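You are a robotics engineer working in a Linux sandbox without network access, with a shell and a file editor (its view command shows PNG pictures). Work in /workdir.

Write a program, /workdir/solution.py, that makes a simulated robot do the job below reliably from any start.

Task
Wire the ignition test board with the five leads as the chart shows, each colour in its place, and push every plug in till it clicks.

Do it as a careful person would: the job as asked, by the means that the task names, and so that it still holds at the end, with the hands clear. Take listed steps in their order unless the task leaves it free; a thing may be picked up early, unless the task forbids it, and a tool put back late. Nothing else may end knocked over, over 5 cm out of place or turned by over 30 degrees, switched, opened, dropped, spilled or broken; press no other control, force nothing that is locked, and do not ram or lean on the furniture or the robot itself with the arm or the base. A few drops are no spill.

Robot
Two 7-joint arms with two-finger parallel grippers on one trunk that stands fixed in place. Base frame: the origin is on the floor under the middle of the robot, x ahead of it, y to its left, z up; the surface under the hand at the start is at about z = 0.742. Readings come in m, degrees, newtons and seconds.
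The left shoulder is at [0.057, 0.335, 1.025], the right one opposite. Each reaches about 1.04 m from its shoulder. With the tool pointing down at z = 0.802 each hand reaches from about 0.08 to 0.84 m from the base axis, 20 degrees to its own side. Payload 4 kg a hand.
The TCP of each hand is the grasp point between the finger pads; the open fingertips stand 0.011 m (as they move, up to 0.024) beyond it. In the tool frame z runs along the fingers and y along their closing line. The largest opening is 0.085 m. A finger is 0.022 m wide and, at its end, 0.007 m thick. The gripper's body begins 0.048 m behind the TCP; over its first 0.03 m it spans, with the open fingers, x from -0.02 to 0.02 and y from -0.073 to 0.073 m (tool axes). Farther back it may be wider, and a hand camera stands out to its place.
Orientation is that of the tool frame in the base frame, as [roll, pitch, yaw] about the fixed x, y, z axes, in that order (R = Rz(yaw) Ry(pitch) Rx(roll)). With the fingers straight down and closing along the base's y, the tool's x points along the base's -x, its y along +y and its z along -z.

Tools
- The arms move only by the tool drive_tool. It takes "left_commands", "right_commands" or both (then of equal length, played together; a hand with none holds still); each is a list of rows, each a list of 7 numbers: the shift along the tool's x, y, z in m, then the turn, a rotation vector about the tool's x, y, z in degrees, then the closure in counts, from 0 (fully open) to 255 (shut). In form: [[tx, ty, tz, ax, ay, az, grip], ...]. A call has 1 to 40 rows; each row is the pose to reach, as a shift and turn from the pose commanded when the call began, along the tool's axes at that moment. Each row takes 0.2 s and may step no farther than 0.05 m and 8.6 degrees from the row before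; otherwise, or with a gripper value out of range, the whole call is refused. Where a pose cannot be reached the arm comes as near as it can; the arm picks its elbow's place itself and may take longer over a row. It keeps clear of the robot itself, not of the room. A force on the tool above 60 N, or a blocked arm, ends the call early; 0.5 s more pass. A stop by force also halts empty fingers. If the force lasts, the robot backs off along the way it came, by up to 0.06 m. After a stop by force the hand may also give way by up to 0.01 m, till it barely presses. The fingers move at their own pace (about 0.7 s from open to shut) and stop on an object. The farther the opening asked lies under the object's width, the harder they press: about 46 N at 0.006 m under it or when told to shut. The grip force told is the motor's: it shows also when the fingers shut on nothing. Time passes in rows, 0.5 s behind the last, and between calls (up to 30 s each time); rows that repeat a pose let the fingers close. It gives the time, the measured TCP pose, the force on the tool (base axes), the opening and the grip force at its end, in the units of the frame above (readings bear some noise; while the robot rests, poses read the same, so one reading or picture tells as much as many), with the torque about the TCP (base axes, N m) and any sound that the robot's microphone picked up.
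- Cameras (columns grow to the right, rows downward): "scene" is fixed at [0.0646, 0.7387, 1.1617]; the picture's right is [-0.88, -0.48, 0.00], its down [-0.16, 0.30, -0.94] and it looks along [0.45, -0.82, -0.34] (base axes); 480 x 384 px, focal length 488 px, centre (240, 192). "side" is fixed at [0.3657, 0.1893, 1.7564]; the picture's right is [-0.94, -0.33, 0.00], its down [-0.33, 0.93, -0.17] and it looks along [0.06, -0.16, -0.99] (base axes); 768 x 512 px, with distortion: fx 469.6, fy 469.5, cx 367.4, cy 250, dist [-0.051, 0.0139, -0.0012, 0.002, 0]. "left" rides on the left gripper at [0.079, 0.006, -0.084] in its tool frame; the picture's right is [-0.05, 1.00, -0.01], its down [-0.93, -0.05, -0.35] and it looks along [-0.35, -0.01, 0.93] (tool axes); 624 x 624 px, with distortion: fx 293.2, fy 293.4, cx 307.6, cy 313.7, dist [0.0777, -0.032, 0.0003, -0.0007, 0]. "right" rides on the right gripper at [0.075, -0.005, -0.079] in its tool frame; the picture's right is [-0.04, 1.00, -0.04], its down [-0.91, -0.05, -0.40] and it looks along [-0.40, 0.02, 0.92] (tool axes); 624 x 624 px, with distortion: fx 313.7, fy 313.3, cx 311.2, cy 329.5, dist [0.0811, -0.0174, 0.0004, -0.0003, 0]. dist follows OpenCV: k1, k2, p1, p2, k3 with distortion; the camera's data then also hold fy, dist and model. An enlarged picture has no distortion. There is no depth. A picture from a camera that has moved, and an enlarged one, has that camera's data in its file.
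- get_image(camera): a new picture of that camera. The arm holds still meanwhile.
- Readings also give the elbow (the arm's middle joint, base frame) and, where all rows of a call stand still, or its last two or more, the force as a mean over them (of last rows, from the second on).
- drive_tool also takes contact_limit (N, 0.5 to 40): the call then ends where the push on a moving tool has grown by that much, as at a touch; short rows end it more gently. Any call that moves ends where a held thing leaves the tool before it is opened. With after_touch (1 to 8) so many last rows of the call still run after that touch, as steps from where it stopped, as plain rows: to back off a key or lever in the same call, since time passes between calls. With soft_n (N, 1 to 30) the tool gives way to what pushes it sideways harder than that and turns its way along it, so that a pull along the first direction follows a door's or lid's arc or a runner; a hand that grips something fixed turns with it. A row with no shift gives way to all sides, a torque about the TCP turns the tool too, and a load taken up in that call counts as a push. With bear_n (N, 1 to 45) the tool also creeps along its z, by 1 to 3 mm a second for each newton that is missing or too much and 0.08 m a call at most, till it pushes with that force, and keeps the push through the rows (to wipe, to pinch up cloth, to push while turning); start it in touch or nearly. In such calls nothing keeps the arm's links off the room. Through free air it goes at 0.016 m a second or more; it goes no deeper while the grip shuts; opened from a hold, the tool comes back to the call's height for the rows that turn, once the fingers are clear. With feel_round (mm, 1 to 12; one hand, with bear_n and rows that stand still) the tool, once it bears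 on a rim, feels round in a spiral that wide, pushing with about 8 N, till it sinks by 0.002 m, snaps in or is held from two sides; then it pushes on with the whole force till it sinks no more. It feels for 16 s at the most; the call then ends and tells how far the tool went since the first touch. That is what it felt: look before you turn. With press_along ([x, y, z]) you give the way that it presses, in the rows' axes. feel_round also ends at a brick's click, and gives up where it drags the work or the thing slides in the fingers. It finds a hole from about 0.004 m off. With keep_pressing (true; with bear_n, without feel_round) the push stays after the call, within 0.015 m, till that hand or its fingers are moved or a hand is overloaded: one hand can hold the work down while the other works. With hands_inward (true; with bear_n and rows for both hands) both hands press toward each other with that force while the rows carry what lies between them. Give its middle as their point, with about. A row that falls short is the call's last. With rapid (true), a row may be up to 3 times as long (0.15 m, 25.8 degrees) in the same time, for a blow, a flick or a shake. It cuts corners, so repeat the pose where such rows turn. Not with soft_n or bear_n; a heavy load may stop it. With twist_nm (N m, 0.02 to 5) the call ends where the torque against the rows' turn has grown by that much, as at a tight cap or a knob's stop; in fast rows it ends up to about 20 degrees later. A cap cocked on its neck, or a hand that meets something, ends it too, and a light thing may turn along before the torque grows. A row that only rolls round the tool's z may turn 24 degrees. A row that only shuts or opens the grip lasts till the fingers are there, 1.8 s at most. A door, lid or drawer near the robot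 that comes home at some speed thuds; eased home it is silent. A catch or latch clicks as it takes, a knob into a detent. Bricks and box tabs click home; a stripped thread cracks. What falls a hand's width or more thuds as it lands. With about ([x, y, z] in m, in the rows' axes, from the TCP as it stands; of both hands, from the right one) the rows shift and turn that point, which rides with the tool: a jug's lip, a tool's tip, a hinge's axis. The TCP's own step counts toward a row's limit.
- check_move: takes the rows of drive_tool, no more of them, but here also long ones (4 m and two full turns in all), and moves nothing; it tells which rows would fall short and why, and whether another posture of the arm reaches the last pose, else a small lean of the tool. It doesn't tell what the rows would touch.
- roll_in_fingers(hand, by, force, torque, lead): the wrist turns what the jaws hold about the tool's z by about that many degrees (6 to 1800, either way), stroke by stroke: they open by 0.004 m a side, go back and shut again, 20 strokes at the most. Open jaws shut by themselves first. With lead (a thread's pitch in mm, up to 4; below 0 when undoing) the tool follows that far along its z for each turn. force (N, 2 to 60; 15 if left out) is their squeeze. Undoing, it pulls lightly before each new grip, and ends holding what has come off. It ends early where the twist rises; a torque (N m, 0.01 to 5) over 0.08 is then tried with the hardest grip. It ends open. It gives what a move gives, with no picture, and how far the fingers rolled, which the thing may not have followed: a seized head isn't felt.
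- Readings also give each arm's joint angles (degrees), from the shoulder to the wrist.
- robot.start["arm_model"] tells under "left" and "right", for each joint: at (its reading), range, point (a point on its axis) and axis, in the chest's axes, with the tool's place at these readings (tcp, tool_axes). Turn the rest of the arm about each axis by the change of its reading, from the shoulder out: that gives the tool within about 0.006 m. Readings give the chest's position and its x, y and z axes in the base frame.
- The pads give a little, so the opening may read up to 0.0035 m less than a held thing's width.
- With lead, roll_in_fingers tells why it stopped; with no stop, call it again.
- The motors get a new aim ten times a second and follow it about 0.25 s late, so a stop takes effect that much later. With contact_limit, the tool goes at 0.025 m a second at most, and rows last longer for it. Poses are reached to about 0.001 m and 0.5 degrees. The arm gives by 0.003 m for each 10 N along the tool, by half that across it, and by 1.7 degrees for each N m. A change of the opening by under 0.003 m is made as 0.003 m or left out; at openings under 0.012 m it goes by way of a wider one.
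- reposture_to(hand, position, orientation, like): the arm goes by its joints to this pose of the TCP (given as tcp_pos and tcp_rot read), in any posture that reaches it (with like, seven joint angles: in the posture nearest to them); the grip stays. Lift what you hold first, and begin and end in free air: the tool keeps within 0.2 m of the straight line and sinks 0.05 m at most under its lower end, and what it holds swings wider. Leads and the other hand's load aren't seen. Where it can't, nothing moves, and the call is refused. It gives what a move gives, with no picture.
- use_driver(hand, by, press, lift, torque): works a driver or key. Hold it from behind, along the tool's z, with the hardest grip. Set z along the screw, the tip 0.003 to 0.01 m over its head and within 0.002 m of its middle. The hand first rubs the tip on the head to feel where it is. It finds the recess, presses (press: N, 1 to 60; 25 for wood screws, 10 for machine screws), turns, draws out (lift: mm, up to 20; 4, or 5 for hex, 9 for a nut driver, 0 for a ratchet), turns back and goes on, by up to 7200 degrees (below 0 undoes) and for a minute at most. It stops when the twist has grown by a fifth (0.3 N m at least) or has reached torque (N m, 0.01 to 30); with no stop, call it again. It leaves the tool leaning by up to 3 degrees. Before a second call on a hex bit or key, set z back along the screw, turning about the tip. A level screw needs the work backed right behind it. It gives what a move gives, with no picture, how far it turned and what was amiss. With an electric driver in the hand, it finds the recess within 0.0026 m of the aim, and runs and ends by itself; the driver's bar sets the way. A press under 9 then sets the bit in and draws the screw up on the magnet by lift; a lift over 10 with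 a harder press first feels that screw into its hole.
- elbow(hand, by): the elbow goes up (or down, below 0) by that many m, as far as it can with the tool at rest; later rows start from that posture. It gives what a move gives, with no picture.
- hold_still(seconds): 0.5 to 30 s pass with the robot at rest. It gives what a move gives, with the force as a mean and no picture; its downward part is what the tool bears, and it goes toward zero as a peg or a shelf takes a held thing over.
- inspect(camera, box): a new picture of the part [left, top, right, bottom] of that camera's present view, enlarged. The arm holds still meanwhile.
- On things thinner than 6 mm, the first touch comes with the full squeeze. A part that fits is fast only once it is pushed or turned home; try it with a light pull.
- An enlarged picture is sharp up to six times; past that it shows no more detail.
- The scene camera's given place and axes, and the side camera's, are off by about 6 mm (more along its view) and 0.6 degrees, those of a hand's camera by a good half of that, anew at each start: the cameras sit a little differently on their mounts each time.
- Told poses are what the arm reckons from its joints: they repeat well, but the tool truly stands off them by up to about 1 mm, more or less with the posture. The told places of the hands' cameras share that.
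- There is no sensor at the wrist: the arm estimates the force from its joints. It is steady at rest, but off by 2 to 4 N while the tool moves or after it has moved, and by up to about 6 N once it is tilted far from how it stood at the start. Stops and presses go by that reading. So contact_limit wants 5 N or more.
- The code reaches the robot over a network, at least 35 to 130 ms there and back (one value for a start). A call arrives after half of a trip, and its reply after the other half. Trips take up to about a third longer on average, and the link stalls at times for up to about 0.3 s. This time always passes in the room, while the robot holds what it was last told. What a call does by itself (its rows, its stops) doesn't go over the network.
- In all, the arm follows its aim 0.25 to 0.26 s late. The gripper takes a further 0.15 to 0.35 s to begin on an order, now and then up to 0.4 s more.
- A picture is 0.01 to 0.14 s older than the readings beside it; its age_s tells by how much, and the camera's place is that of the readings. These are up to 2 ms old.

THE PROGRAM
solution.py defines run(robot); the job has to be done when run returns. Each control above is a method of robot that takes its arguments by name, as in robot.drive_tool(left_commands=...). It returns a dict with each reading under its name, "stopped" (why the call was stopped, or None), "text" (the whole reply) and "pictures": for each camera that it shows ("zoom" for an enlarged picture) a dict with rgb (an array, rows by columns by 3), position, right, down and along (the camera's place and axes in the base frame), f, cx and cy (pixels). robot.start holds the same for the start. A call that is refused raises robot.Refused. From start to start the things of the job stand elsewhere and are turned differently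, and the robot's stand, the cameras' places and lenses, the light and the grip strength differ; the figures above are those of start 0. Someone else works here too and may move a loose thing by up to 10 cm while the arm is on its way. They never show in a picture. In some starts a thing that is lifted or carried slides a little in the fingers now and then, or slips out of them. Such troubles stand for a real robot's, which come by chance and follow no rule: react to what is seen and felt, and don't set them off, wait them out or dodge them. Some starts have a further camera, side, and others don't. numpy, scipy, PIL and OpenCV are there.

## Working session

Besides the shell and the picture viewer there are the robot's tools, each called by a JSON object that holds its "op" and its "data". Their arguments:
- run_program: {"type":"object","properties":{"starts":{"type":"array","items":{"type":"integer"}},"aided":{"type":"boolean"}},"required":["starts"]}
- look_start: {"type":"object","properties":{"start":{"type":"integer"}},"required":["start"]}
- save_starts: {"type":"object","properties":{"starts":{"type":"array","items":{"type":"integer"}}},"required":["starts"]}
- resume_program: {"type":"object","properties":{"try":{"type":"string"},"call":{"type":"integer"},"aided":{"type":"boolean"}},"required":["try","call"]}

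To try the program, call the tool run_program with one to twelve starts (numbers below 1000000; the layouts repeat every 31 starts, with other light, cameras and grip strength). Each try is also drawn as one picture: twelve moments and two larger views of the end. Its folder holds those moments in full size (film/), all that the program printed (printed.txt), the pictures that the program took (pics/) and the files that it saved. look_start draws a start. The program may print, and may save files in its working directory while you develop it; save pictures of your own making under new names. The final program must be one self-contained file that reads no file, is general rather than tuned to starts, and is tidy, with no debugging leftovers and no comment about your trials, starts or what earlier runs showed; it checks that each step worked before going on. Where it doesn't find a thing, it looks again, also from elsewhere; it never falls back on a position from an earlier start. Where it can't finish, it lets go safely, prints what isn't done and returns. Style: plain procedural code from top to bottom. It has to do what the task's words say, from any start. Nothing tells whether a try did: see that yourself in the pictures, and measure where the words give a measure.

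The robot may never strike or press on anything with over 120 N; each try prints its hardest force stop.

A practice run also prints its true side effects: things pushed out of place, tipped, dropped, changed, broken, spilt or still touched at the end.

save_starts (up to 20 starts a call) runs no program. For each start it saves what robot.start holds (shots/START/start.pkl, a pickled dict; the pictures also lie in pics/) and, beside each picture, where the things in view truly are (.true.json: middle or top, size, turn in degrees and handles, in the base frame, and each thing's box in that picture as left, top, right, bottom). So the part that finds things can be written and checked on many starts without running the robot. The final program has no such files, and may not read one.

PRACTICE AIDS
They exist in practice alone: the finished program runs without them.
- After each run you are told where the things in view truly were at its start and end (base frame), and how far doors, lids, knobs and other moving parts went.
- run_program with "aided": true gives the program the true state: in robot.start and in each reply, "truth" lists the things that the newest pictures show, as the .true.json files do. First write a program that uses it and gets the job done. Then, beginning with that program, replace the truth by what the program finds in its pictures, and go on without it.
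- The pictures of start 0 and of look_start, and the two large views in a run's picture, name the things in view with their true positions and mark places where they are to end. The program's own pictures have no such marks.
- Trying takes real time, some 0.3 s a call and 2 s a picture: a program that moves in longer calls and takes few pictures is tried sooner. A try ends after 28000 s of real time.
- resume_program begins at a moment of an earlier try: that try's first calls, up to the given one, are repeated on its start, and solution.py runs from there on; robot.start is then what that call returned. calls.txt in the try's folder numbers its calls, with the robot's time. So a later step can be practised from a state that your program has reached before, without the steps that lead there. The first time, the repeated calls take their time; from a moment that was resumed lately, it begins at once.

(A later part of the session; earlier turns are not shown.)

```bash
cd /workdir && wc -l src/*.py && cat src/00_head.py src/10_motion.py src/20_camera.py
```

```text
   48 src/00_head.py
  191 src/10_motion.py
  139 src/20_camera.py
  215 src/30_board.py
  399 src/40_leads.py
  419 src/50_grip.py
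  317 src/60_insert.py
  186 src/90_main.py
 1914 total
"""Wire the ignition test board as its chart shows.

The hand cameras find the row of sockets, are calibrated on it and read the chart. Each plug
is then measured from several sides, gripped across its body, lined up with its socket and
pushed in, step by step, till it clicks. Plugs that can't be gripped are first drawn clear.
"""
import itertools

import cv2
import numpy as np
from scipy import ndimage
from scipy.optimize import least_squares
from scipy.spatial import cKDTree
from scipy.spatial.transform import Rotation

SIDES = {"left": 1.0, "right": -1.0}
OTHER = {"left": "right", "right": "left"}
UP = np.array([0.0, 0.0, 1.0])
HUES = {"red": 2.0, "orange": 25.0, "yellow": 49.0, "green": 124.0, "blue": 221.0}
COLOURS = list(HUES)

# Shapes in metres at nominal size; the true size follows from the sockets' spacing.
SOCKETS = np.array([260, 190, 120, 80, 40, 0, -40, -95, -135, -190, -230]) / 1000
SOCKET_HEIGHT = 0.030
BODY_HALF, BODY_RADIUS, BODY_ROUND = 0.013, 0.006, 0.002
PIN_LENGTH, PIN_RADIUS = 0.015, 0.0018
PAST_RIM = 0.0045
TAIL_LENGTH, TAIL_RADII = 0.010, (0.0042, 0.003)
CORD_RADIUS, HANGING_LENGTH = 0.0018, 0.435
ROUGH_TABLE_Z = 0.742
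# The case and the five parts on it, in the board's frame: (from, to).
BOARD_BOXES = np.array([[[0, -265, -900], [120, 316, 66]], [[46, -264, -900], [112, -156, 160]],
                        [[60, -135, -900], [100, -95, 100]], [[42, -3, -900], [107, 83, 93]],
                        [[68, 163, -900], [92, 217, 93]], [[41, 240, -900], [100, 283, 118]]]) / 1000
CASE, UNIT = 0, 3
CHART_FOOT = 0.14

# The robot.
FINGERTIP, PAD_HALF, PAD_THICK = 0.024, 0.011, 0.007
UPPER_ARM, FOREARM, WRIST_TO_TCP = 0.42, 0.302, 0.31
WRIST_REACH = UPPER_ARM + FOREARM
TRAVEL_HEIGHT = ROUGH_TABLE_Z + 0.215
ARM_STIFFNESS, HOLD_SLOPE = 1800, 55
PAD_EDGES = np.array([[[11, 44.22, -25], [11, 44.22, 3]], [[11, 49.26, -25], [11, 49.26, 3]],
                      [[11, 42.65, -25], [11, 42.65, 3]], [[-11, 42.65, -25], [-11, 42.65, 3]],
                      [[11, 45, -26.6], [11, 48.5, -26.6]], [[10, 42.65, -26.6], [-10, 42.65, -26.6]],
                      [[3, 42.65, 10.86], [-3, 42.65, 10.86]]]) / 1000
POSTURE = [-35, 30, -55, 100, -145, -60, -40]


# ---------------------------------------------------------------- moving

def heading(yaw, pitch=0.0):
    yaw, pitch = np.radians(yaw), np.radians(pitch)
    return np.array([np.cos(yaw) * np.cos(pitch), np.sin(yaw) * np.cos(pitch), np.sin(pitch)])


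def wrap(angle):
    return (angle + 180.0) % 360.0 - 180.0


def yaw_of(direction):
    return np.degrees(np.arctan2(direction[1], direction[0]))


def frame(yaw, pitch=0.0, roll=0.0):
    """Axes with x along the heading (pitch raises it), y to its left and z up."""
    return Rotation.from_euler("ZYX", [yaw, -pitch, roll], degrees=True).as_matrix()


def tool_axes(yaw, tilt):
    """Fingers down and closing across the heading; the hand leans back by tilt."""
    return frame(yaw, tilt) @ np.diag([-1.0, 1.0, -1.0])


def axes_between(first, second, part):
    """The tool's axes part of the way, turning by way of straight ahead rather than the shortest way."""
    angles = np.array([[yaw_of(-axes[:, 0]), np.degrees(np.arcsin(-axes[2, 0]))] for axes in (first, second)])
    return tool_axes(*(angles[0] + part * (angles[1] - angles[0])))


def turn_between(first, second):
    return Rotation.from_matrix(first.T @ second).as_rotvec(degrees=True)


def pose_of(job, hand):
    reading = job["reading"]
    axes = Rotation.from_euler("xyz", reading[hand + "_tcp_rot"], degrees=True).as_matrix()
    return np.array(reading[hand + "_tcp_pos"], float), axes


def force_of(job, hand):
    return np.array(job["reading"][hand + "_contact_force"], float)


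def row_to(origin, pose, grip):
    shift = origin[1].T @ (pose[0] - origin[0])
    return [*shift.tolist(), *turn_between(origin[1], pose[1]).tolist(), grip]


def drive(job, hand, poses, step=0.04, **options):
    """Go through the poses on straight lines. False if the arm was stopped."""
    path = [job["aim"][hand]]
    for point, axes in poses:
        begin, begin_axes = path[-1]
        turn = turn_between(begin_axes, axes)
        count = int(np.ceil(max(np.linalg.norm(point - begin) / step, np.linalg.norm(turn) / 8, 1)))
        for part in np.arange(1, count + 1) / count:
            turned = Rotation.from_rotvec(turn * part, degrees=True).as_matrix()
            path.append((begin + (point - begin) * part, begin_axes @ turned))
    for first in range(1, len(path), 40):
        piece = path[first:first + 40]
        rows = [row_to(job["aim"][hand], pose, job["grip"][hand]) for pose in piece]
        job["reading"] = job["robot"].drive_tool(**{hand + "_commands": rows}, **options)
        job["heard"] += str(job["reading"].get("heard", ""))
        if job["reading"]["stopped"]:
            job["aim"][hand] = pose_of(job, hand)
            return False
        job["aim"][hand] = piece[-1]
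    return True


def is_at(job, hand, pose):
    point, axes = pose_of(job, hand)
    return (np.linalg.norm(point - pose[0]) < 0.004
            and np.linalg.norm(turn_between(axes, pose[1])) < 1.5)


def move(job, hand, poses, step=0.04, **options):
    """A drive through free air. False if the hand didn't arrive."""
    for way in (poses, poses[-1:]):
        if not drive(job, hand, way, step, **options):
            return False
        if is_at(job, hand, poses[-1]):
            return True
        job["aim"][hand] = pose_of(job, hand)
    return False


def trim(job, hand, point, offset, within):
    """Correct the hand's place till the tool's point at offset stands at point."""
    for _ in range(3):
        tcp, axes = pose_of(job, hand)
        error = point - tcp - axes @ offset
        if np.linalg.norm(error) < within:
            return
        drive(job, hand, [(job["aim"][hand][0] + 0.8 * error, job["aim"][hand][1])])


def closure(opening):
    return int(np.clip(np.interp(opening, [0, 0.0215, 0.0353, 0.085], [255, 190, 150, 0]), 0, 255))


def set_opening(job, hand, opening):
    job["grip"][hand] = closure(opening)
    drive(job, hand, [job["aim"][hand]] * 2)
    return job["reading"][hand + "_width"]


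def stretch(job, hand, pose):
    """How far the wrist is from the shoulder."""
    return np.linalg.norm(pose[0] - WRIST_TO_TCP * pose[1][:, 2] - job["shoulder"][hand])


def can_follow(job, hand, poses):
    rows = [row_to(job["aim"][hand], pose, job["grip"][hand]) for pose in poses]
    try:
        return "fall short" not in job["robot"].check_move(**{hand + "_commands": rows})["text"]
    except job["robot"].Refused:
        return False


def rest_pose(hand):
    return np.array([0.44, 0.42 * SIDES[hand], ROUGH_TABLE_Z + 0.28]), tool_axes(0, 0)


def reset_posture(job, hand):
    """Take the posture with the wrist turned over, which lets the hand turn far both ways."""
    for x, y, z in ((0.44, 0.36, 0.30), (0.38, 0.30, 0.34), (0.48, 0.25, 0.34)):
        try:
            job["reading"] = job["robot"].reposture_to(
                hand=hand, position=[x, y * SIDES[hand], ROUGH_TABLE_Z + z],
                orientation=[180, 0, 180], like=POSTURE)
        except job["robot"].Refused:
            continue
        job["aim"][hand] = pose_of(job, hand)
        return True
    return False


def is_cramped(job, hand):
    joints = job["reading"][hand + "_joint angles"]
    return joints[1] < 3 or not -140 < joints[2] < 30 or joints[5] > 0


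def within_reach(job, hand, pose):
    """The pose, drawn toward the shoulder as far as the arm's length asks."""
    point, axes = pose
    while stretch(job, hand, (point, axes)) > WRIST_REACH - 0.005:
        point = point - 0.002 * heading(yaw_of(point - job["shoulder"][hand]))
    return point, axes


def unfolded(job, hand, tip, axes):
    """A pose for the fingertips, leaning back less where the arm would have to fold over its shoulder."""
    elbow = job["shoulder"][hand] + UPPER_ARM * UP
    while axes[2, 0] < 0.1 and np.linalg.norm(tip - (FINGERTIP + WRIST_TO_TCP) * axes[:, 2] - elbow) < FOREARM:
        axes = axes @ Rotation.from_euler("y", 2, degrees=True).as_matrix()
    return within_reach(job, hand, (tip - FINGERTIP * axes[:, 2], axes))


def raised(job, hand, pose, height):
    return within_reach(job, hand, (np.maximum(pose[0], [-9, -9, height]), pose[1]))


def travel(job, hand, pose):
    """Bring the empty hand to a pose, over all that stands on the table."""
    if stretch(job, hand, pose) > WRIST_REACH:
        return False
    for again in (True, False):
        way = [raised(job, hand, job["aim"][hand], TRAVEL_HEIGHT), raised(job, hand, pose, TRAVEL_HEIGHT), pose]
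        yaws = [yaw_of(-axes[:, 0]) for _, axes in way[:2]]
        if abs(yaws[0] - yaws[1]) > 120:
            way.insert(1, ((way[0][0] + way[1][0]) / 2, tool_axes(np.mean(yaws), 0)))
        if not is_cramped(job, hand) and can_follow(job, hand, way) and move(job, hand, way):
            return True
        if again:
            move(job, hand, [raised(job, hand, job["aim"][hand], TRAVEL_HEIGHT + 0.05)])
            reset_posture(job, hand)
    log('travel failed', hand, pose[0])  #DEV
    return False


def rest(job, hand):
    if not is_at(job, hand, rest_pose(hand)):
        travel(job, hand, rest_pose(hand))
        if job["reading"][hand + "_joint angles"][2] < -95:
            reset_posture(job, hand)
            move(job, hand, [rest_pose(hand)])


# ---------------------------------------------------------------- pictures

def place_camera(view, correction):
    """Set the view's pose from the told one and the correction of the camera's mount."""
    position, axes = view["told"]
    view["position"] = position + correction[:3] @ axes
    view["axes"] = Rotation.from_rotvec(correction[3:6]).as_matrix() @ axes


def look(job, hand, box=None):
    """A picture of a hand's camera, or an enlarged part of it."""
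    if box is None:
        picture = job["robot"].get_image(camera=hand)["pictures"][hand]
    else:
        picture = job["robot"].inspect(camera=hand, box=[int(v) for v in box])["pictures"]["zoom"]
    return as_view(job, hand, picture)


def as_view(job, hand, picture):
    left, _, right = np.linalg.svd(np.array([picture["right"], picture["down"], picture["along"]]))
    view = {"hand": hand, "rgb": np.asarray(picture["rgb"]),
            "told": (np.array(picture["position"], float), left @ right),
            "focal": np.array([picture["f"], picture.get("fy", picture["f"])]),
            "centre": np.array([picture["cx"], picture["cy"]]) - 0.5,
            "dist": np.array(picture.get("dist", np.zeros(5)), float)}
    place_camera(view, job["correction"][hand])
    view["tool"] = pose_of(job, hand)
    view["opening"] = job["reading"][hand + "_width"]
    return view


def project(view, points):
    local = (np.asarray(points) - view["position"]) @ view["axes"].T
    depth = np.maximum(local[..., 2], 1e-4)
    x, y = local[..., 0] / depth, local[..., 1] / depth
    k1, k2, p1, p2 = view["dist"][:4]
    r2 = np.minimum(x * x + y * y, 2.5)
    grow = 1 + k1 * r2 + k2 * r2 * r2
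    bent = np.stack([x * grow + 2 * p1 * x * y + p2 * (r2 + 2 * x * x),
                     y * grow + 2 * p2 * x * y + p1 * (r2 + 2 * y * y)], -1)
    return bent * view["focal"] + view["centre"]


def on_plane(view, pixels, point, normal):
    """Where the pixels' rays meet a plane."""
    flat = (np.reshape(pixels, (-1, 1, 2)) - view["centre"]) / view["focal"]
    if len(flat):
        flat = cv2.undistortPoints(flat, np.eye(3), view["dist"])
    rays = np.c_[flat.reshape(-1, 2), np.ones(len(flat))] @ view["axes"]
    return view["position"] + rays * ((point - view["position"]) @ normal / (rays @ normal))[:, None]


def pixels_per_metre(view, point):
    return view["focal"][0] / max((point - view["position"]) @ view["axes"][2], 0.02)


def look_at(job, hand, point, radius):
    """An enlarged picture of what lies within radius of a point."""
    view = dict(job["camera"][hand])
    tcp, axes = pose_of(job, hand)
    view["told"] = tcp + axes @ view["mount"][0], view["mount"][1] @ axes.T
    place_camera(view, job["correction"][hand])
    size = min(view["rgb"].shape[:2])
    half = int(np.clip(radius * pixels_per_metre(view, point), size / 12, size / 2))
    middle = np.clip(project(view, point), half, size - half).astype(int)
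    return look(job, hand, [*(middle - half), *(middle + half)])


def pick_pixels(image, pixels, outside):
    """The image's values at the nearest pixels."""
    x, y = np.moveaxis(np.rint(np.clip(pixels, -5, 5000)).astype(int), -1, 0)
    inside = (x >= 0) & (y >= 0) & (x < image.shape[1]) & (y < image.shape[0])
    return np.where(inside, image[y * inside, x * inside], outside)


def disc(size):
    return cv2.getStructuringElement(cv2.MORPH_ELLIPSE, (int(size) | 1,) * 2)


def nearest_colour(hue):
    return np.argmin([np.abs(wrap(hue - middle)) for middle in HUES.values()], axis=0)


def sample(image, pixels):
    return cv2.remap(image, pixels.astype(np.float32), None, cv2.INTER_CUBIC, borderMode=cv2.BORDER_REPLICATE)


def pad_edges(view, side):
    """Points along the edges of an open finger's pad, and the way across each in the picture."""
    tcp, axes = view["tool"]
    points = tcp + np.linspace(PAD_EDGES[:, 0], PAD_EDGES[:, 1], 12, axis=1) * [1, side, 1] @ axes.T
    along = np.gradient(project(view, points), axis=1)
    return points, along[..., ::-1] * [1, -1] / np.linalg.norm(along, axis=-1, keepdims=True)


def calibrate(job, hand):
    """Find how the camera truly sits on the hand, by the pads of the open fingers."""
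    tcp, axes = pose_of(job, hand)
    job["correction"][hand] = np.zeros(6)
    views = {side: look_at(job, hand, tcp + axes @ [0.004, side * 0.046, -0.008], 0.032) for side in (-1, 1)}
    shifts = np.mgrid[-11:11.1:0.4, -11:11.1:0.4, -15:15.1:1.0].reshape(3, -1).T / 1000
    scores = np.zeros(len(shifts))
    for side, view in views.items():
        view["smooth"] = cv2.GaussianBlur(view["rgb"].astype(np.float32), (0, 0), 1.0) + 8
        down, right = np.gradient(np.log(view["smooth"]), axis=(0, 1))
        for points, across in zip(*pad_edges(view, side)):
            edge = np.tanh(np.abs(right * across[0, 0] + down * across[0, 1]).max(2) / 0.04)
            edge = cv2.GaussianBlur(edge, (0, 0), 2.5)
            for point in points[1::3]:
                scores += pick_pixels(edge, project(view, point - shifts @ view["axes"]), 0.1)
    spread = np.repeat([0.004, 0.007], 3)
    correction = np.r_[shifts[scores.argmax()], 0, 0, 0]
    for span in (7, 6, 4, 3):
        found = []
        steps = np.arange(-span - 1, span + 1.01, 0.1)
        for side, view in views.items():
            place_camera(view, correction)
            points, across = (part.reshape(-1, part.shape[-1]) for part in pad_edges(view, side))
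            pixels = project(view, points)
            profile = sample(view["smooth"], pixels[:, None] + steps[:, None] * across[:, None])
            change = np.linalg.norm(profile[:, 20:] - profile[:, :-20], axis=-1) / profile.mean((1, 2))[:, None]
            offset = steps[10:-10][change.argmax(1)]
            good = (change.max(1) > 0.06) & (np.abs(offset) < span - 0.05)
            found.append((view, points[good], (pixels + offset[:, None] * across)[good], across[good]))

        def errors(values):
            misses = []
            for view, points, pixels, across in found:
                place_camera(view, values * spread)
                misses.append(((project(view, points) - pixels) * across).sum(1) * 5 / span)
            return np.concatenate([values, *misses])

        fit = least_squares(errors, correction / spread, loss="cauchy")
        correction = fit.x * spread
    job["correction"][hand] = correction
    log('calibrated', hand, correction * 1000, (np.abs(fit.fun[6:]) < 1).sum())  #DEV
    return (np.abs(fit.fun[6:]) < 1).sum() > 110
```

```bash
cd /workdir && cat src/60_insert.py src/90_main.py
```

```text
# ---------------------------------------------------------------- plugging in

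def pin_pose(job, held, socket, offset):
    """The hand's pose with the plug square to the board and its pin's end offset from a socket."""
    board = job["board"]
    axes = tool_axes(board[3], lean_of(held))
    return socket_points(board)[socket] + frame(board[3]) @ offset - axes @ held["pin"], axes


def sits_well(job, held):
    """Whether the plug can go home as it is held, before the fingers meet the board."""
    corner = np.array([-PAD_HALF, 0, FINGERTIP])
    free = (held["pin"] - corner) @ held["axes"][:, 0] - PIN_LENGTH * job["board"][4]
    return 2 < lean_of(held) < 33 and free > 0 and held["middle"][2] < FINGERTIP + 0.002


def look_at_held(job, hand, held):
    tcp, axes = pose_of(job, hand)
    return look_at(job, hand, tcp + axes @ (held["middle"] + held["pin"]) / 2, 0.039)


def locate_socket(job, hand, held, socket):
    """Bring the pin before a socket, placing the board by what this hand sees. Gives the last picture."""
    camera_side = job["camera"][hand]["mount"][0][1] + job["correction"][hand][0]
    board = np.r_[job["board"][:2], job["table"], job["board"][3:]]
    sightings = []
    for offset, near in (([-0.04, 0.02, 0.11], False), ([-0.035, 0.38 * camera_side, 0.01], True),
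                         ([-0.012, 0.3 * camera_side, 0], True)):
        caution = {"contact_limit": 6} if near and not sightings else {}
        arrived = move(job, hand, [pin_pose(job, held, socket, offset)], 0.015, **caution)
        view = look_at_held(job, hand, held) if near else look_at(job, hand, socket_points(board)[socket], 0.11)
        sightings += [seen for seen in match_holes(view, job["board"], 0.004 if sightings else 0.008)
                      if seen[2] not in job["seated"]]
        if sightings:
            job["board"] = fit_board(board, sightings, np.array([0.005, 0.005, 0.0008, 0.5, 0]))
        elif near:
            return None
    log('socket', [int(k) for _, _, k in sightings], (job['board'] - board) * [1000, 1000, 1000, 1, 0], np.abs(hole_errors(job['board'], sightings)).max())  #DEV
    return view if arrived and any(seen[2] == socket for seen in sightings) else None


def holding_poses(job, hand, socket):
    """Poses in which this hand's shut fingers stand on a plain top of the board, behind a socket first."""
    board = job["board"]
    pusher = cKDTree(hand_at(insertion_pose(job, socket, 4)))
    stances = []
    for tilt, turn in itertools.product((14, 22, 30, 38, 46), (45, 65, 85, 30)):
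        axes = tool_axes(board[3] - turn * SIDES[hand], tilt)
        tcp = PAD_HALF * np.sin(np.radians(tilt)) * UP - FINGERTIP * axes[:, 2]
        stances.append((tcp, axes, hand_at((tcp, axes), 0)))
    lefts = np.arange(*BOARD_BOXES[CASE, :, 1] + [0.015, -0.015], 0.007)
    offered = []
    for left in sorted(lefts, key=lambda left: abs(left - SOCKETS[socket] - 0.045 * SIDES[hand])):
        if any(abs(left - other) < 0.03 for other in offered) or len(offered) > 5:
            continue
        for into, (tcp, axes, outside) in itertools.product((0.097, 0.108, 0.07, 0.04, 0.033, 0.027), stances):
            low, high = BOARD_BOXES[UNIT, :, :2] + [[0.045, 0.012], [-0.008, -0.012]]
            floor = UNIT if np.minimum([into, left] - low, high - [into, left]).min() > 0 else CASE
            spot = from_board(board, board[4] * np.array([into, left, BOARD_BOXES[floor, 1, 2]]))
            if (stretch(job, hand, (spot + tcp + 0.03 * UP, axes)) < WRIST_REACH - 0.025
                    and (into < 0.05 or to_board(job["board_at_chart"], spot)[0] < CHART_FOOT)
                    and board_clearance(job, spot + outside, np.delete(BOARD_BOXES, [CASE, floor], 0)) > 0.005
                    and pusher.query(spot + outside - 0.008 * heading(board[3]))[0].min() > 0.015):
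                offered.append(left)
                yield spot + tcp, axes
                break


def touch_board(job, hand, socket):
    """Set this hand's shut fingers on the board, beside a socket. True if they felt its top."""
    job["grip"][hand] = 255
    for point, axes in holding_poses(job, hand, socket):
        if travel(job, hand, (point + 0.03 * UP, axes)):
            stopped = not drive(job, hand, [(point - 0.008 * UP, axes)], 0.003, contact_limit=6)
            log('touched', stopped, (pose_of(job, hand)[0] - point) * 1000)  #DEV
            if pose_of(job, hand)[0][2] < point[2] + 0.005:
                return stopped
    return False


def hold_board(job, hand, force):
    """The hand that touches the board keeps pressing it down and toward the robot."""
    for rows in (6, 4, 2):
        way = -heading(job["board"][3], HOLD_SLOPE) @ job["aim"][hand][1]
        if drive(job, hand, [job["aim"][hand]] * rows, bear_n=force, keep_pressing=True, press_along=way.tolist()):
            break
    log('holding' if force > 20 else 'steadying', force_of(job, hand) @ frame(job['board'][3]))  #DEV


def leave_board(job, hand):
    """Lift the helping hand straight off the board and take it away."""
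    point, axes = job["aim"][hand] = pose_of(job, hand)
    drive(job, hand, [(point + 0.03 * UP, axes), raised(job, hand, (point, axes), TRAVEL_HEIGHT)])
    job["aim"][hand] = pose_of(job, hand)
    rest(job, hand)


def pin_place(job, hand, pin, socket):
    """Where the pin's end is from a socket's mouth: (in, to the left, up)."""
    tcp, axes = pose_of(job, hand)
    return (tcp + axes @ pin - socket_points(job["board"])[socket]) @ frame(job["board"][3])


def popped(job):
    return "pop" in job["heard"]


def clicked(job):
    return ("snap" in job["heard"] or "click" in job["heard"]) and not popped(job)


def ease_off(job, hand, force):
    """Lessen the push on the plug to about this force."""
    inward = heading(job["board"][3])
    point, axes = job["aim"][hand]
    excess = (point - pose_of(job, hand)[0]) @ inward - force / ARM_STIFFNESS
    if excess > 0.001:
        drive(job, hand, [(point - excess * inward, axes)], 0.004)


def feel_for_hole(job, hand, pin, idle):
    """Feel round on the socket's rim till the pin sinks in, then set the plug square and free of strain."""
    ease_off(job, hand, 4)
    square = job["aim"][hand][1]
    drive(job, hand, [job["aim"][hand]] * 6, bear_n=9, feel_round=4,
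          press_along=(heading(job["board"][3]) @ square).tolist())
    tcp, axes = pose_of(job, hand)
    job["aim"][hand] = tcp + (idle - force_of(job, hand)) / ARM_STIFFNESS, axes
    drive(job, hand, [(tcp + (axes - square) @ pin, square)])


def push(job, hand, pin, socket, idle):
    """Push on stroke by stroke, rocking a tight plug a little, till it clicks or goes no farther."""
    inward, across, _ = frame(job["board"][3]).T
    for _ in range(16):
        force, depth, home = (idle - force_of(job, hand)) @ inward, pin_place(job, hand, pin, socket)[0], clicked(job)
        log('push %.1f' % (depth * 1000), np.round((force_of(job, hand) - idle) @ frame(job['board'][3]), 1))  #DEV
        if force > (18 if home else 46 if depth > PAST_RIM else 24) or depth > PIN_LENGTH + 0.003:
            return
        point, axes = job["aim"][hand]
        stroke = []
        for pitch in (0, 1.5, 3, 1.5, 0, -1.5, 0.25) if force > 19 else (0.25,):
            turned = Rotation.from_rotvec(-pitch * across, degrees=True).as_matrix() @ axes
            stroke.append((point + (axes - turned) @ pin + 0.0027 * inward + 0.0003 * UP, turned))
        if not drive(job, hand, stroke, 0.0015) or home:
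            return


def enter(job, hand, pin, socket):
    """Set the pin into a socket's mouth. Gives the force read before, or None if the hand was knocked aside."""
    inward = heading(job["board"][3])
    trim(job, hand, socket_points(job["board"])[socket] - 0.003 * inward, pin, 0.0005)
    idle = force_of(job, hand)
    point, axes = job["aim"][hand]
    drive(job, hand, [(point + 0.011 * inward, axes)], 0.0015, contact_limit=10)
    place = pin_place(job, hand, pin, socket)
    log('entered', place[0], place[1:], force_of(job, hand) - idle)  #DEV
    return idle if place[0] > -0.005 and np.linalg.norm(place[1:]) < 0.005 else None


def push_home(job, hand, pin, socket, idle, helped):
    """Push a plug on till it clicks; if helped, the other hand holds the board against it."""
    job["heard"] = ""
    if helped:
        hold_board(job, OTHER[hand], 45)
    for least in (0.0025, PAST_RIM):
        if socket not in job["seated"] and pin_place(job, hand, pin, socket)[0] < least:
            feel_for_hole(job, hand, pin, idle)
            log('felt', pin_place(job, hand, pin, socket)[0])  #DEV
        push(job, hand, pin, socket, idle)
        if clicked(job) or pin_place(job, hand, pin, socket)[0] > PAST_RIM:
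            break
    if helped:
        ease_off(job, hand, 7)
        hold_board(job, OTHER[hand], 9)
    ease_off(job, hand, 1)
    if clicked(job):
        job["home"].add(socket)
    job["board_in_doubt"] |= not clicked(job) or pin_place(job, hand, pin, socket)[0] > PIN_LENGTH + 0.003


def insert(job, hand, pin, socket, helped):
    """Put the held plug into the socket before it. False if it stayed out, and is drawn back."""
    idle = enter(job, hand, pin, socket)
    if idle is not None:
        push_home(job, hand, pin, socket, idle, helped)
        if clicked(job) or pin_place(job, hand, pin, socket)[0] > PAST_RIM and not popped(job):
            return True
    job["board_in_doubt"] = True
    point, axes = job["aim"][hand]
    return not drive(job, hand, [(point - 0.025 * heading(job["board"][3]), axes)], 0.003, contact_limit=8)


def shows_socket(job, view, socket):
    return any(seen[2] == socket for seen in match_holes(view, job["board"], 0.002))


def has_slid(job, hand, view, held):
    """Whether the plug sits otherwise in the fingers than it did."""
    seen = fit_held(job, label_colours(job, view), held, with_pin=False)
    tcp, axes = view["tool"]
    pins = tcp + [held["pin"], seen["pin"]] @ axes.T
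    slid = np.linalg.norm(np.diff(project(view, pins), axis=0)) / pixels_per_metre(view, pins[0])
    log('slid', slid, seen['support'], lean_of(seen))  #DEV
    return slid > 0.0012 or not holds_body(job, hand)


def plug_in(job, hand, held, socket, other_end):
    """Take the held plug to a socket and push it in, or else lay it down. The hand ends empty."""
    standoff = [-0.085, 0, 0.035]
    goal = pin_pose(job, held, socket, standoff)
    far_socket = sum(job["chart"][COLOURS[held["colour"]]]) - socket
    arrived = (other_end is None and lay_out(job, hand, held["colour"], goal, far_socket)
               or carry(job, hand, goal, other_end))
    for _ in range(3):
        seen = arrived and not job["board_in_doubt"] and held_plug(job, hand, held)
        if not seen or not sits_well(job, seen):
            break
        held = seen
        before = locate_socket(job, hand, held, socket)
        if before is None:
            job["board_in_doubt"] = True
            break
        helped = touch_board(job, OTHER[hand], socket)
        view = look_at_held(job, hand, held)
        job["board_in_doubt"] = shows_socket(job, before, socket) and not shows_socket(job, view, socket)
        log('helped', helped, shows_socket(job, before, socket), shows_socket(job, view, socket))  #DEV
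        if not job["board_in_doubt"] and not has_slid(job, hand, view, held):
            move(job, hand, [pin_pose(job, held, socket, [-0.003, 0, 0])])
            if insert(job, hand, held["pin"], socket, helped):
                job["seated"][socket] = held["colour"]
                let_go(job, hand, then=0)
                leave_board(job, OTHER[hand])
                return
        leave_board(job, OTHER[hand])
        arrived = move(job, hand, [pin_pose(job, held, socket, standoff)], 0.015)
    if job["reading"][hand + "_width"] > 0.001:
        lay_down(job, hand, pin_pose(job, held, socket, standoff)[0], [hand], other_end, tilt=laying_tilt(held))
    else:
        let_go(job, hand)


def press_in(job, socket, middle):
    """Push again on a plug that stands out of its socket, holding its body or, in turn, its tail."""
    board, hand = job["board"], pusher_for(job, socket)
    inward = heading(board[3])
    job["presses"][socket] += 1
    back = 0.004 if job["presses"][socket] % 2 else BODY_HALF * board[4] + PAD_HALF + 0.002
    rest(job, OTHER[hand])
    for tilt in (24, 33, 14):
        grip = {"tip": middle - back * inward - 0.007 * UP, "axes": tool_axes(board[3], tilt), "opening": 0.025}
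        if hover(job, hand, grip):
            if (close_on(job, hand, grip) or 0) > 0.003:
                tcp, axes = pose_of(job, hand)
                pin = (middle + (BODY_HALF + PIN_LENGTH) * board[4] * inward - tcp) @ axes
                helped = touch_board(job, OTHER[hand], socket)
                push_home(job, hand, pin, socket, force_of(job, hand), helped)
            let_go(job, hand, then=0)
            leave_board(job, OTHER[hand])
            return


def seated_plug(job, hand, socket):
    """The middle of the plug in a socket as this hand's camera sees it, or None."""
    board = job["board"]
    inward = heading(board[3])
    middle = socket_points(board)[socket] - BODY_HALF * board[4] * inward
    view = label_colours(job, look_at(job, hand, middle, 0.04))

    def doubts(pose):
        return np.r_[(pose[:3] - middle) @ frame(board[3]) / [0.01, 0.003, 0.0003],
                     (pose[3:] - [board[3], 0, 20]) / [2, 1, 40]]

    guesses = [{"colour": job["seated"][socket], "pose": np.r_[middle + depth * inward, board[3], 0, roll]}
               for depth in (0, -0.006, 0.006) for roll in (0, 45)]
    best = max((fit_plug(job, [view], guess, doubts, with_pin=False) for guess in guesses),
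               key=lambda fit: fit["support"])
    log('seat', socket, (best['pose'][:3] - middle) @ frame(board[3]) * 1000, best['pose'][3:], best['support'])  #DEV
    return best["pose"][:3] if best["support"] > 0.3 else None


def check_seats(job):
    """Look at each plug in the board, and press on those that stand out of the row."""
    board = job["board"]
    middles = {}
    for hand, side in SIDES.items():
        rest(job, OTHER[hand])
        job["grip"][hand] = 0
        pose = from_board(board, [-0.06, 0.02 + 0.135 * side, 0.18]), tool_axes(board[3], 8)
        travel(job, hand, within_reach(job, hand, pose))
        for socket in job["seated"]:
            if (SOCKETS[socket] - 0.02) * side > 0:
                middles[socket] = seated_plug(job, hand, socket)
    gaps = {socket: -to_board(board, middle)[0] - BODY_HALF * board[4]
            for socket, middle in middles.items() if middle is not None}
    if len(middles) - len(gaps) > 2:
        job["board_in_doubt"] = True
        return
    job["seated"] = {socket: job["seated"][socket] for socket in gaps}

    def misses(line):
        return np.r_[[gaps[socket] - np.polyval(line, SOCKETS[socket]) for socket in job["home"] & set(gaps)],
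                     line / [20, 4]] / 0.001

    row = least_squares(misses, [0, 0], loss="soft_l1").x
    job["home"] = {socket for socket, gap in gaps.items()
                   if gap - np.polyval(row, SOCKETS[socket]) < (0.0035 if socket in job["home"] else 0.002)
                   and (socket in job["home"] or job["presses"][socket])}
    for socket in unlatched(job):
        press_in(job, socket, middles[socket])


def unlatched(job):
    """The sockets whose plugs are in, but still want pressing."""
    return [socket for socket in job["seated"] if socket not in job["home"] and job["presses"][socket] < 6]


# ---------------------------------------------------------------- the job

def begin(robot):
    start = robot.start
    job = {"robot": robot, "reading": start, "heard": "", "aim": {}, "camera": {}, "shoulder": {},
           "grip": {hand: 0 for hand in SIDES}, "correction": {hand: np.zeros(6) for hand in SIDES},
           "tip_offset": {hand: 0.0 for hand in SIDES}, "wood": np.array([120.0, 100.0, 70.0]),
           "seated": {}, "home": set(), "presses": [0] * len(SOCKETS), "setbacks": [], "board_in_doubt": False}
    for hand in SIDES:
        tcp, axes = job["aim"][hand] = pose_of(job, hand)
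        view = job["camera"][hand] = look(job, hand)
        view["mount"] = (view["told"][0] - tcp) @ axes, view["told"][1] @ axes
        job["shoulder"][hand] = np.add(start["chest position"], start["arm_model"][hand]["point"][1])
    _DBG['job'] = job  #DEV
    return job


def prepare(job):
    """Calibrate the cameras, find the board and read its chart. Gives what went wrong, if anything."""
    for hand in SIDES:
        reset_posture(job, hand)
    for hand in SIDES:
        for yaw in (30, -30, 0):
            if calibrate(job, hand):
                break
            travel(job, hand, (rest_pose(hand)[0], tool_axes(yaw, -15)))
    if not find_board(job):
        return "the board's sockets were not found"
    job["chart"] = read_chart(job)
    if job["chart"] is None:
        return "the chart could not be read"
    overview(job)
    for hand in SIDES:
        feel_table(job, hand)
    return None


def free_sockets(job, colour):
    return [socket for socket in job["chart"][COLOURS[colour]] if socket not in job["seated"]]


def note_setback(job, plug, kind):
    kind != 'cord' and log('setback', kind)  #DEV
    job["setbacks"].append((plug["colour"], plug["pose"][:2], kind))


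def setbacks(job, plug, kind):
    """How often this has gone wrong with a plug where it now lies."""
    return sum(colour == plug["colour"] and what == kind and np.linalg.norm(place - plug["pose"][:2]) < 0.009
               for colour, place, what in job["setbacks"])


def loose_plugs(job, colour):
    plugs = [plug for plug in job["scene"]["plugs"] if plug["colour"] == colour
             and not is_seated(job, plug) and setbacks(job, plug, "unseen") < 2]
    plugs.sort(key=lambda plug: 0.4 * setbacks(job, plug, "unseen") - plug["score"])
    return plugs[:len(free_sockets(job, colour))]


def seated_end(job, colour):
    """The plug of this lead that is in the board already, or None."""
    board = job["board"]
    middles = socket_points(board) - BODY_HALF * board[4] * heading(board[3])
    return next(({"colour": colour, "pose": np.r_[middles[socket], board[3], 0, 0]}
                 for socket, seated in job["seated"].items() if seated == colour), None)


def best_move(job, colour):
    """The easiest way to take a plug of this lead to one of its sockets: (cost, plug, socket, hand)."""
    moves = []
    for plug in loose_plugs(job, colour):
        for socket in free_sockets(job, colour):
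            for hand in SIDES:
                grip = plan_grip(job, hand, plug, job["scene"]["beads"], socket, 0)
                cost = 0 if grip else 9
                grip = grip or plan_grip(job, hand, plug, job["scene"]["beads"], None, 0)
                cost += min(grip["cost"], 4 + grip["cost"] / 30) if grip else 9
                cost += 4 * setbacks(job, plug, "blocked") + 2 * setbacks(job, plug, "missed")
                cost += 12 * np.linalg.norm(plug["pose"][:3] - socket_points(job["board"])[socket])
                cost += 3 * np.linalg.norm(plug["pose"][:3] - job["shoulder"][hand])
                cost += push_effort(job, hand, socket)
                moves.append((cost, plug, socket, hand))
    return min(moves, key=lambda move: move[0], default=(40, None, None, None))


def hindrance(job, colour):
    """How much this lead, once plugged in, would be in the way: a wide bow leaves room inside it."""
    board = job["board"]
    ends = SOCKETS[job["chart"][COLOURS[colour]]] * board[4]
    cost = -15 * np.ptp(ends)
    for other in set(range(len(COLOURS))) - {colour}:
        places = [to_board(board, plug["pose"][:3]) for plug in loose_plugs(job, other)]
        cost += 0.7 * sum(into > -0.2 and np.abs(ends - left).min() < 0.035 for into, left, _ in places) ** 2
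    return cost


def work_on(job, colour):
    """One go at a lead: seat a plug of it, or make one easier to grip."""
    _, plug, socket, hand = best_move(job, colour)
    seated = seated_end(job, colour)
    other_end = seated["pose"][:3] if seated else None
    if plug is None:
        end = seated or cord_end(job, colour)
        if end:
            draw_clear(job, end, free_sockets(job, colour)[0], other_end, from_far_end=True)
        return
    log('TAKE', COLOURS[colour], to_board(job['board'], plug['pose'][:3]), plug['pose'][3], socket, hand)  #DEV
    seen = measure_plug(job, hand, plug)
    log('truth', [(t['centre'], t['yaw'] + 90, t['tilt']) for t in truth() if t['name'] == COLOURS[colour] + ' plug'])  #DEV
    if seen is None:
        note_setback(job, plug, "unseen")
        return
    pin = from_plug(seen["pose"], [BODY_HALF + PIN_LENGTH / 2, 0, 0])
    for own in free_sockets(job, colour):
        if np.linalg.norm(pin - socket_points(job["board"])[own]) < 0.012:
            job["seated"][own] = colour
            return
    for target in (socket, None):
        grip = plan_grip(job, hand, seen, job["scene"]["beads"], target)
        log('grip', target, grip and {a: round(float(b), 4) for a, b in grip.items() if a not in ('axes', 'tip')})  #DEV
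        if grip and grip["blocked"] < 3 + 8 * max(setbacks(job, plug, "blocked") - 1, 0) \
                and setbacks(job, plug, "missed") % 3 < 2:
            held = pick_up(job, hand, seen, grip)
            if held is None:
                note_setback(job, plug, "missed")
            elif target is not None:
                plug_in(job, hand, held, socket, other_end)
            elif seated:
                lay_down(job, hand, seen["pose"][:3], {hand, pusher_for(job, socket)}, other_end, tilt=laying_tilt(held))
            else:
                spread_out(job, hand, colour, socket, tilt=laying_tilt(held))
            return
    note_setback(job, plug, "missed" if setbacks(job, plug, "missed") % 3 == 2 else "blocked")
    if best_move(job, colour)[1] is plug or setbacks(job, plug, "blocked") != 1:
        draw_clear(job, seen, socket, other_end)


def wire(job):
    """Work on the leads, one after the other, till all plugs are seen to be home."""
    goes = np.zeros(len(COLOURS))
    shifts = [(0, 0), (0, 0), (-0.04, 0.07), (0.04, -0.07)]
    fruitless = most = lost = 0
    for _ in range(60):
        disturbed = job["board_in_doubt"] or popped(job)
        if disturbed:
            job["heard"] = ""
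            lost = 0 if find_board(job) else lost + 1
        if lost > 2:
            return
        if disturbed and job["seated"] or unlatched(job) or len(job["seated"]) == 2 * len(COLOURS):
            check_seats(job)
        if unlatched(job) or job["board_in_doubt"]:
            continue
        unfinished = [colour for colour in range(len(COLOURS)) if free_sockets(job, colour)]
        if not unfinished or fruitless > 15:
            return
        overview(job, shifts[fruitless % len(shifts)])
        if not disturbed and not board_stands(job):
            job["board_in_doubt"] = True
            continue
        log('scene', ' '.join('%s%.2f' % (COLOURS[p['colour']][0], p['score']) for p in job['scene']['plugs'] if not is_seated(job, p)))  #DEV
        colour = min(unfinished, key=lambda colour: best_move(job, colour)[0] / 2 + hindrance(job, colour)
                     + 20 * len(free_sockets(job, colour)) + goes[colour] ** 2)
        work_on(job, colour)
        job["board"][2] = job["table"]
        fruitless, goes[colour] = (0, 0) if len(job["seated"]) > most else (fruitless + 1, goes[colour] + 1)
        most = max(len(job["seated"]), most)


def run(robot):
    job = begin(robot)
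    trouble = prepare(job)
    if trouble is None:
        wire(job)
    for hand in sorted(SIDES, key=lambda hand: job["aim"][hand][0][2]):
        job["grip"][hand] = 0
        rest(job, hand)
    if trouble:
        print(f"Not done: no lead is plugged in, because {trouble}.")
        return
    for colour, sockets in job["chart"].items():
        for socket in set(sockets) - job["home"]:
            print(f"Not done: the {colour} lead is not home in socket {socket + 1} from the left.")
    print(f"{len(job['home'])} of {2 * len(COLOURS)} plugs are home.")
```

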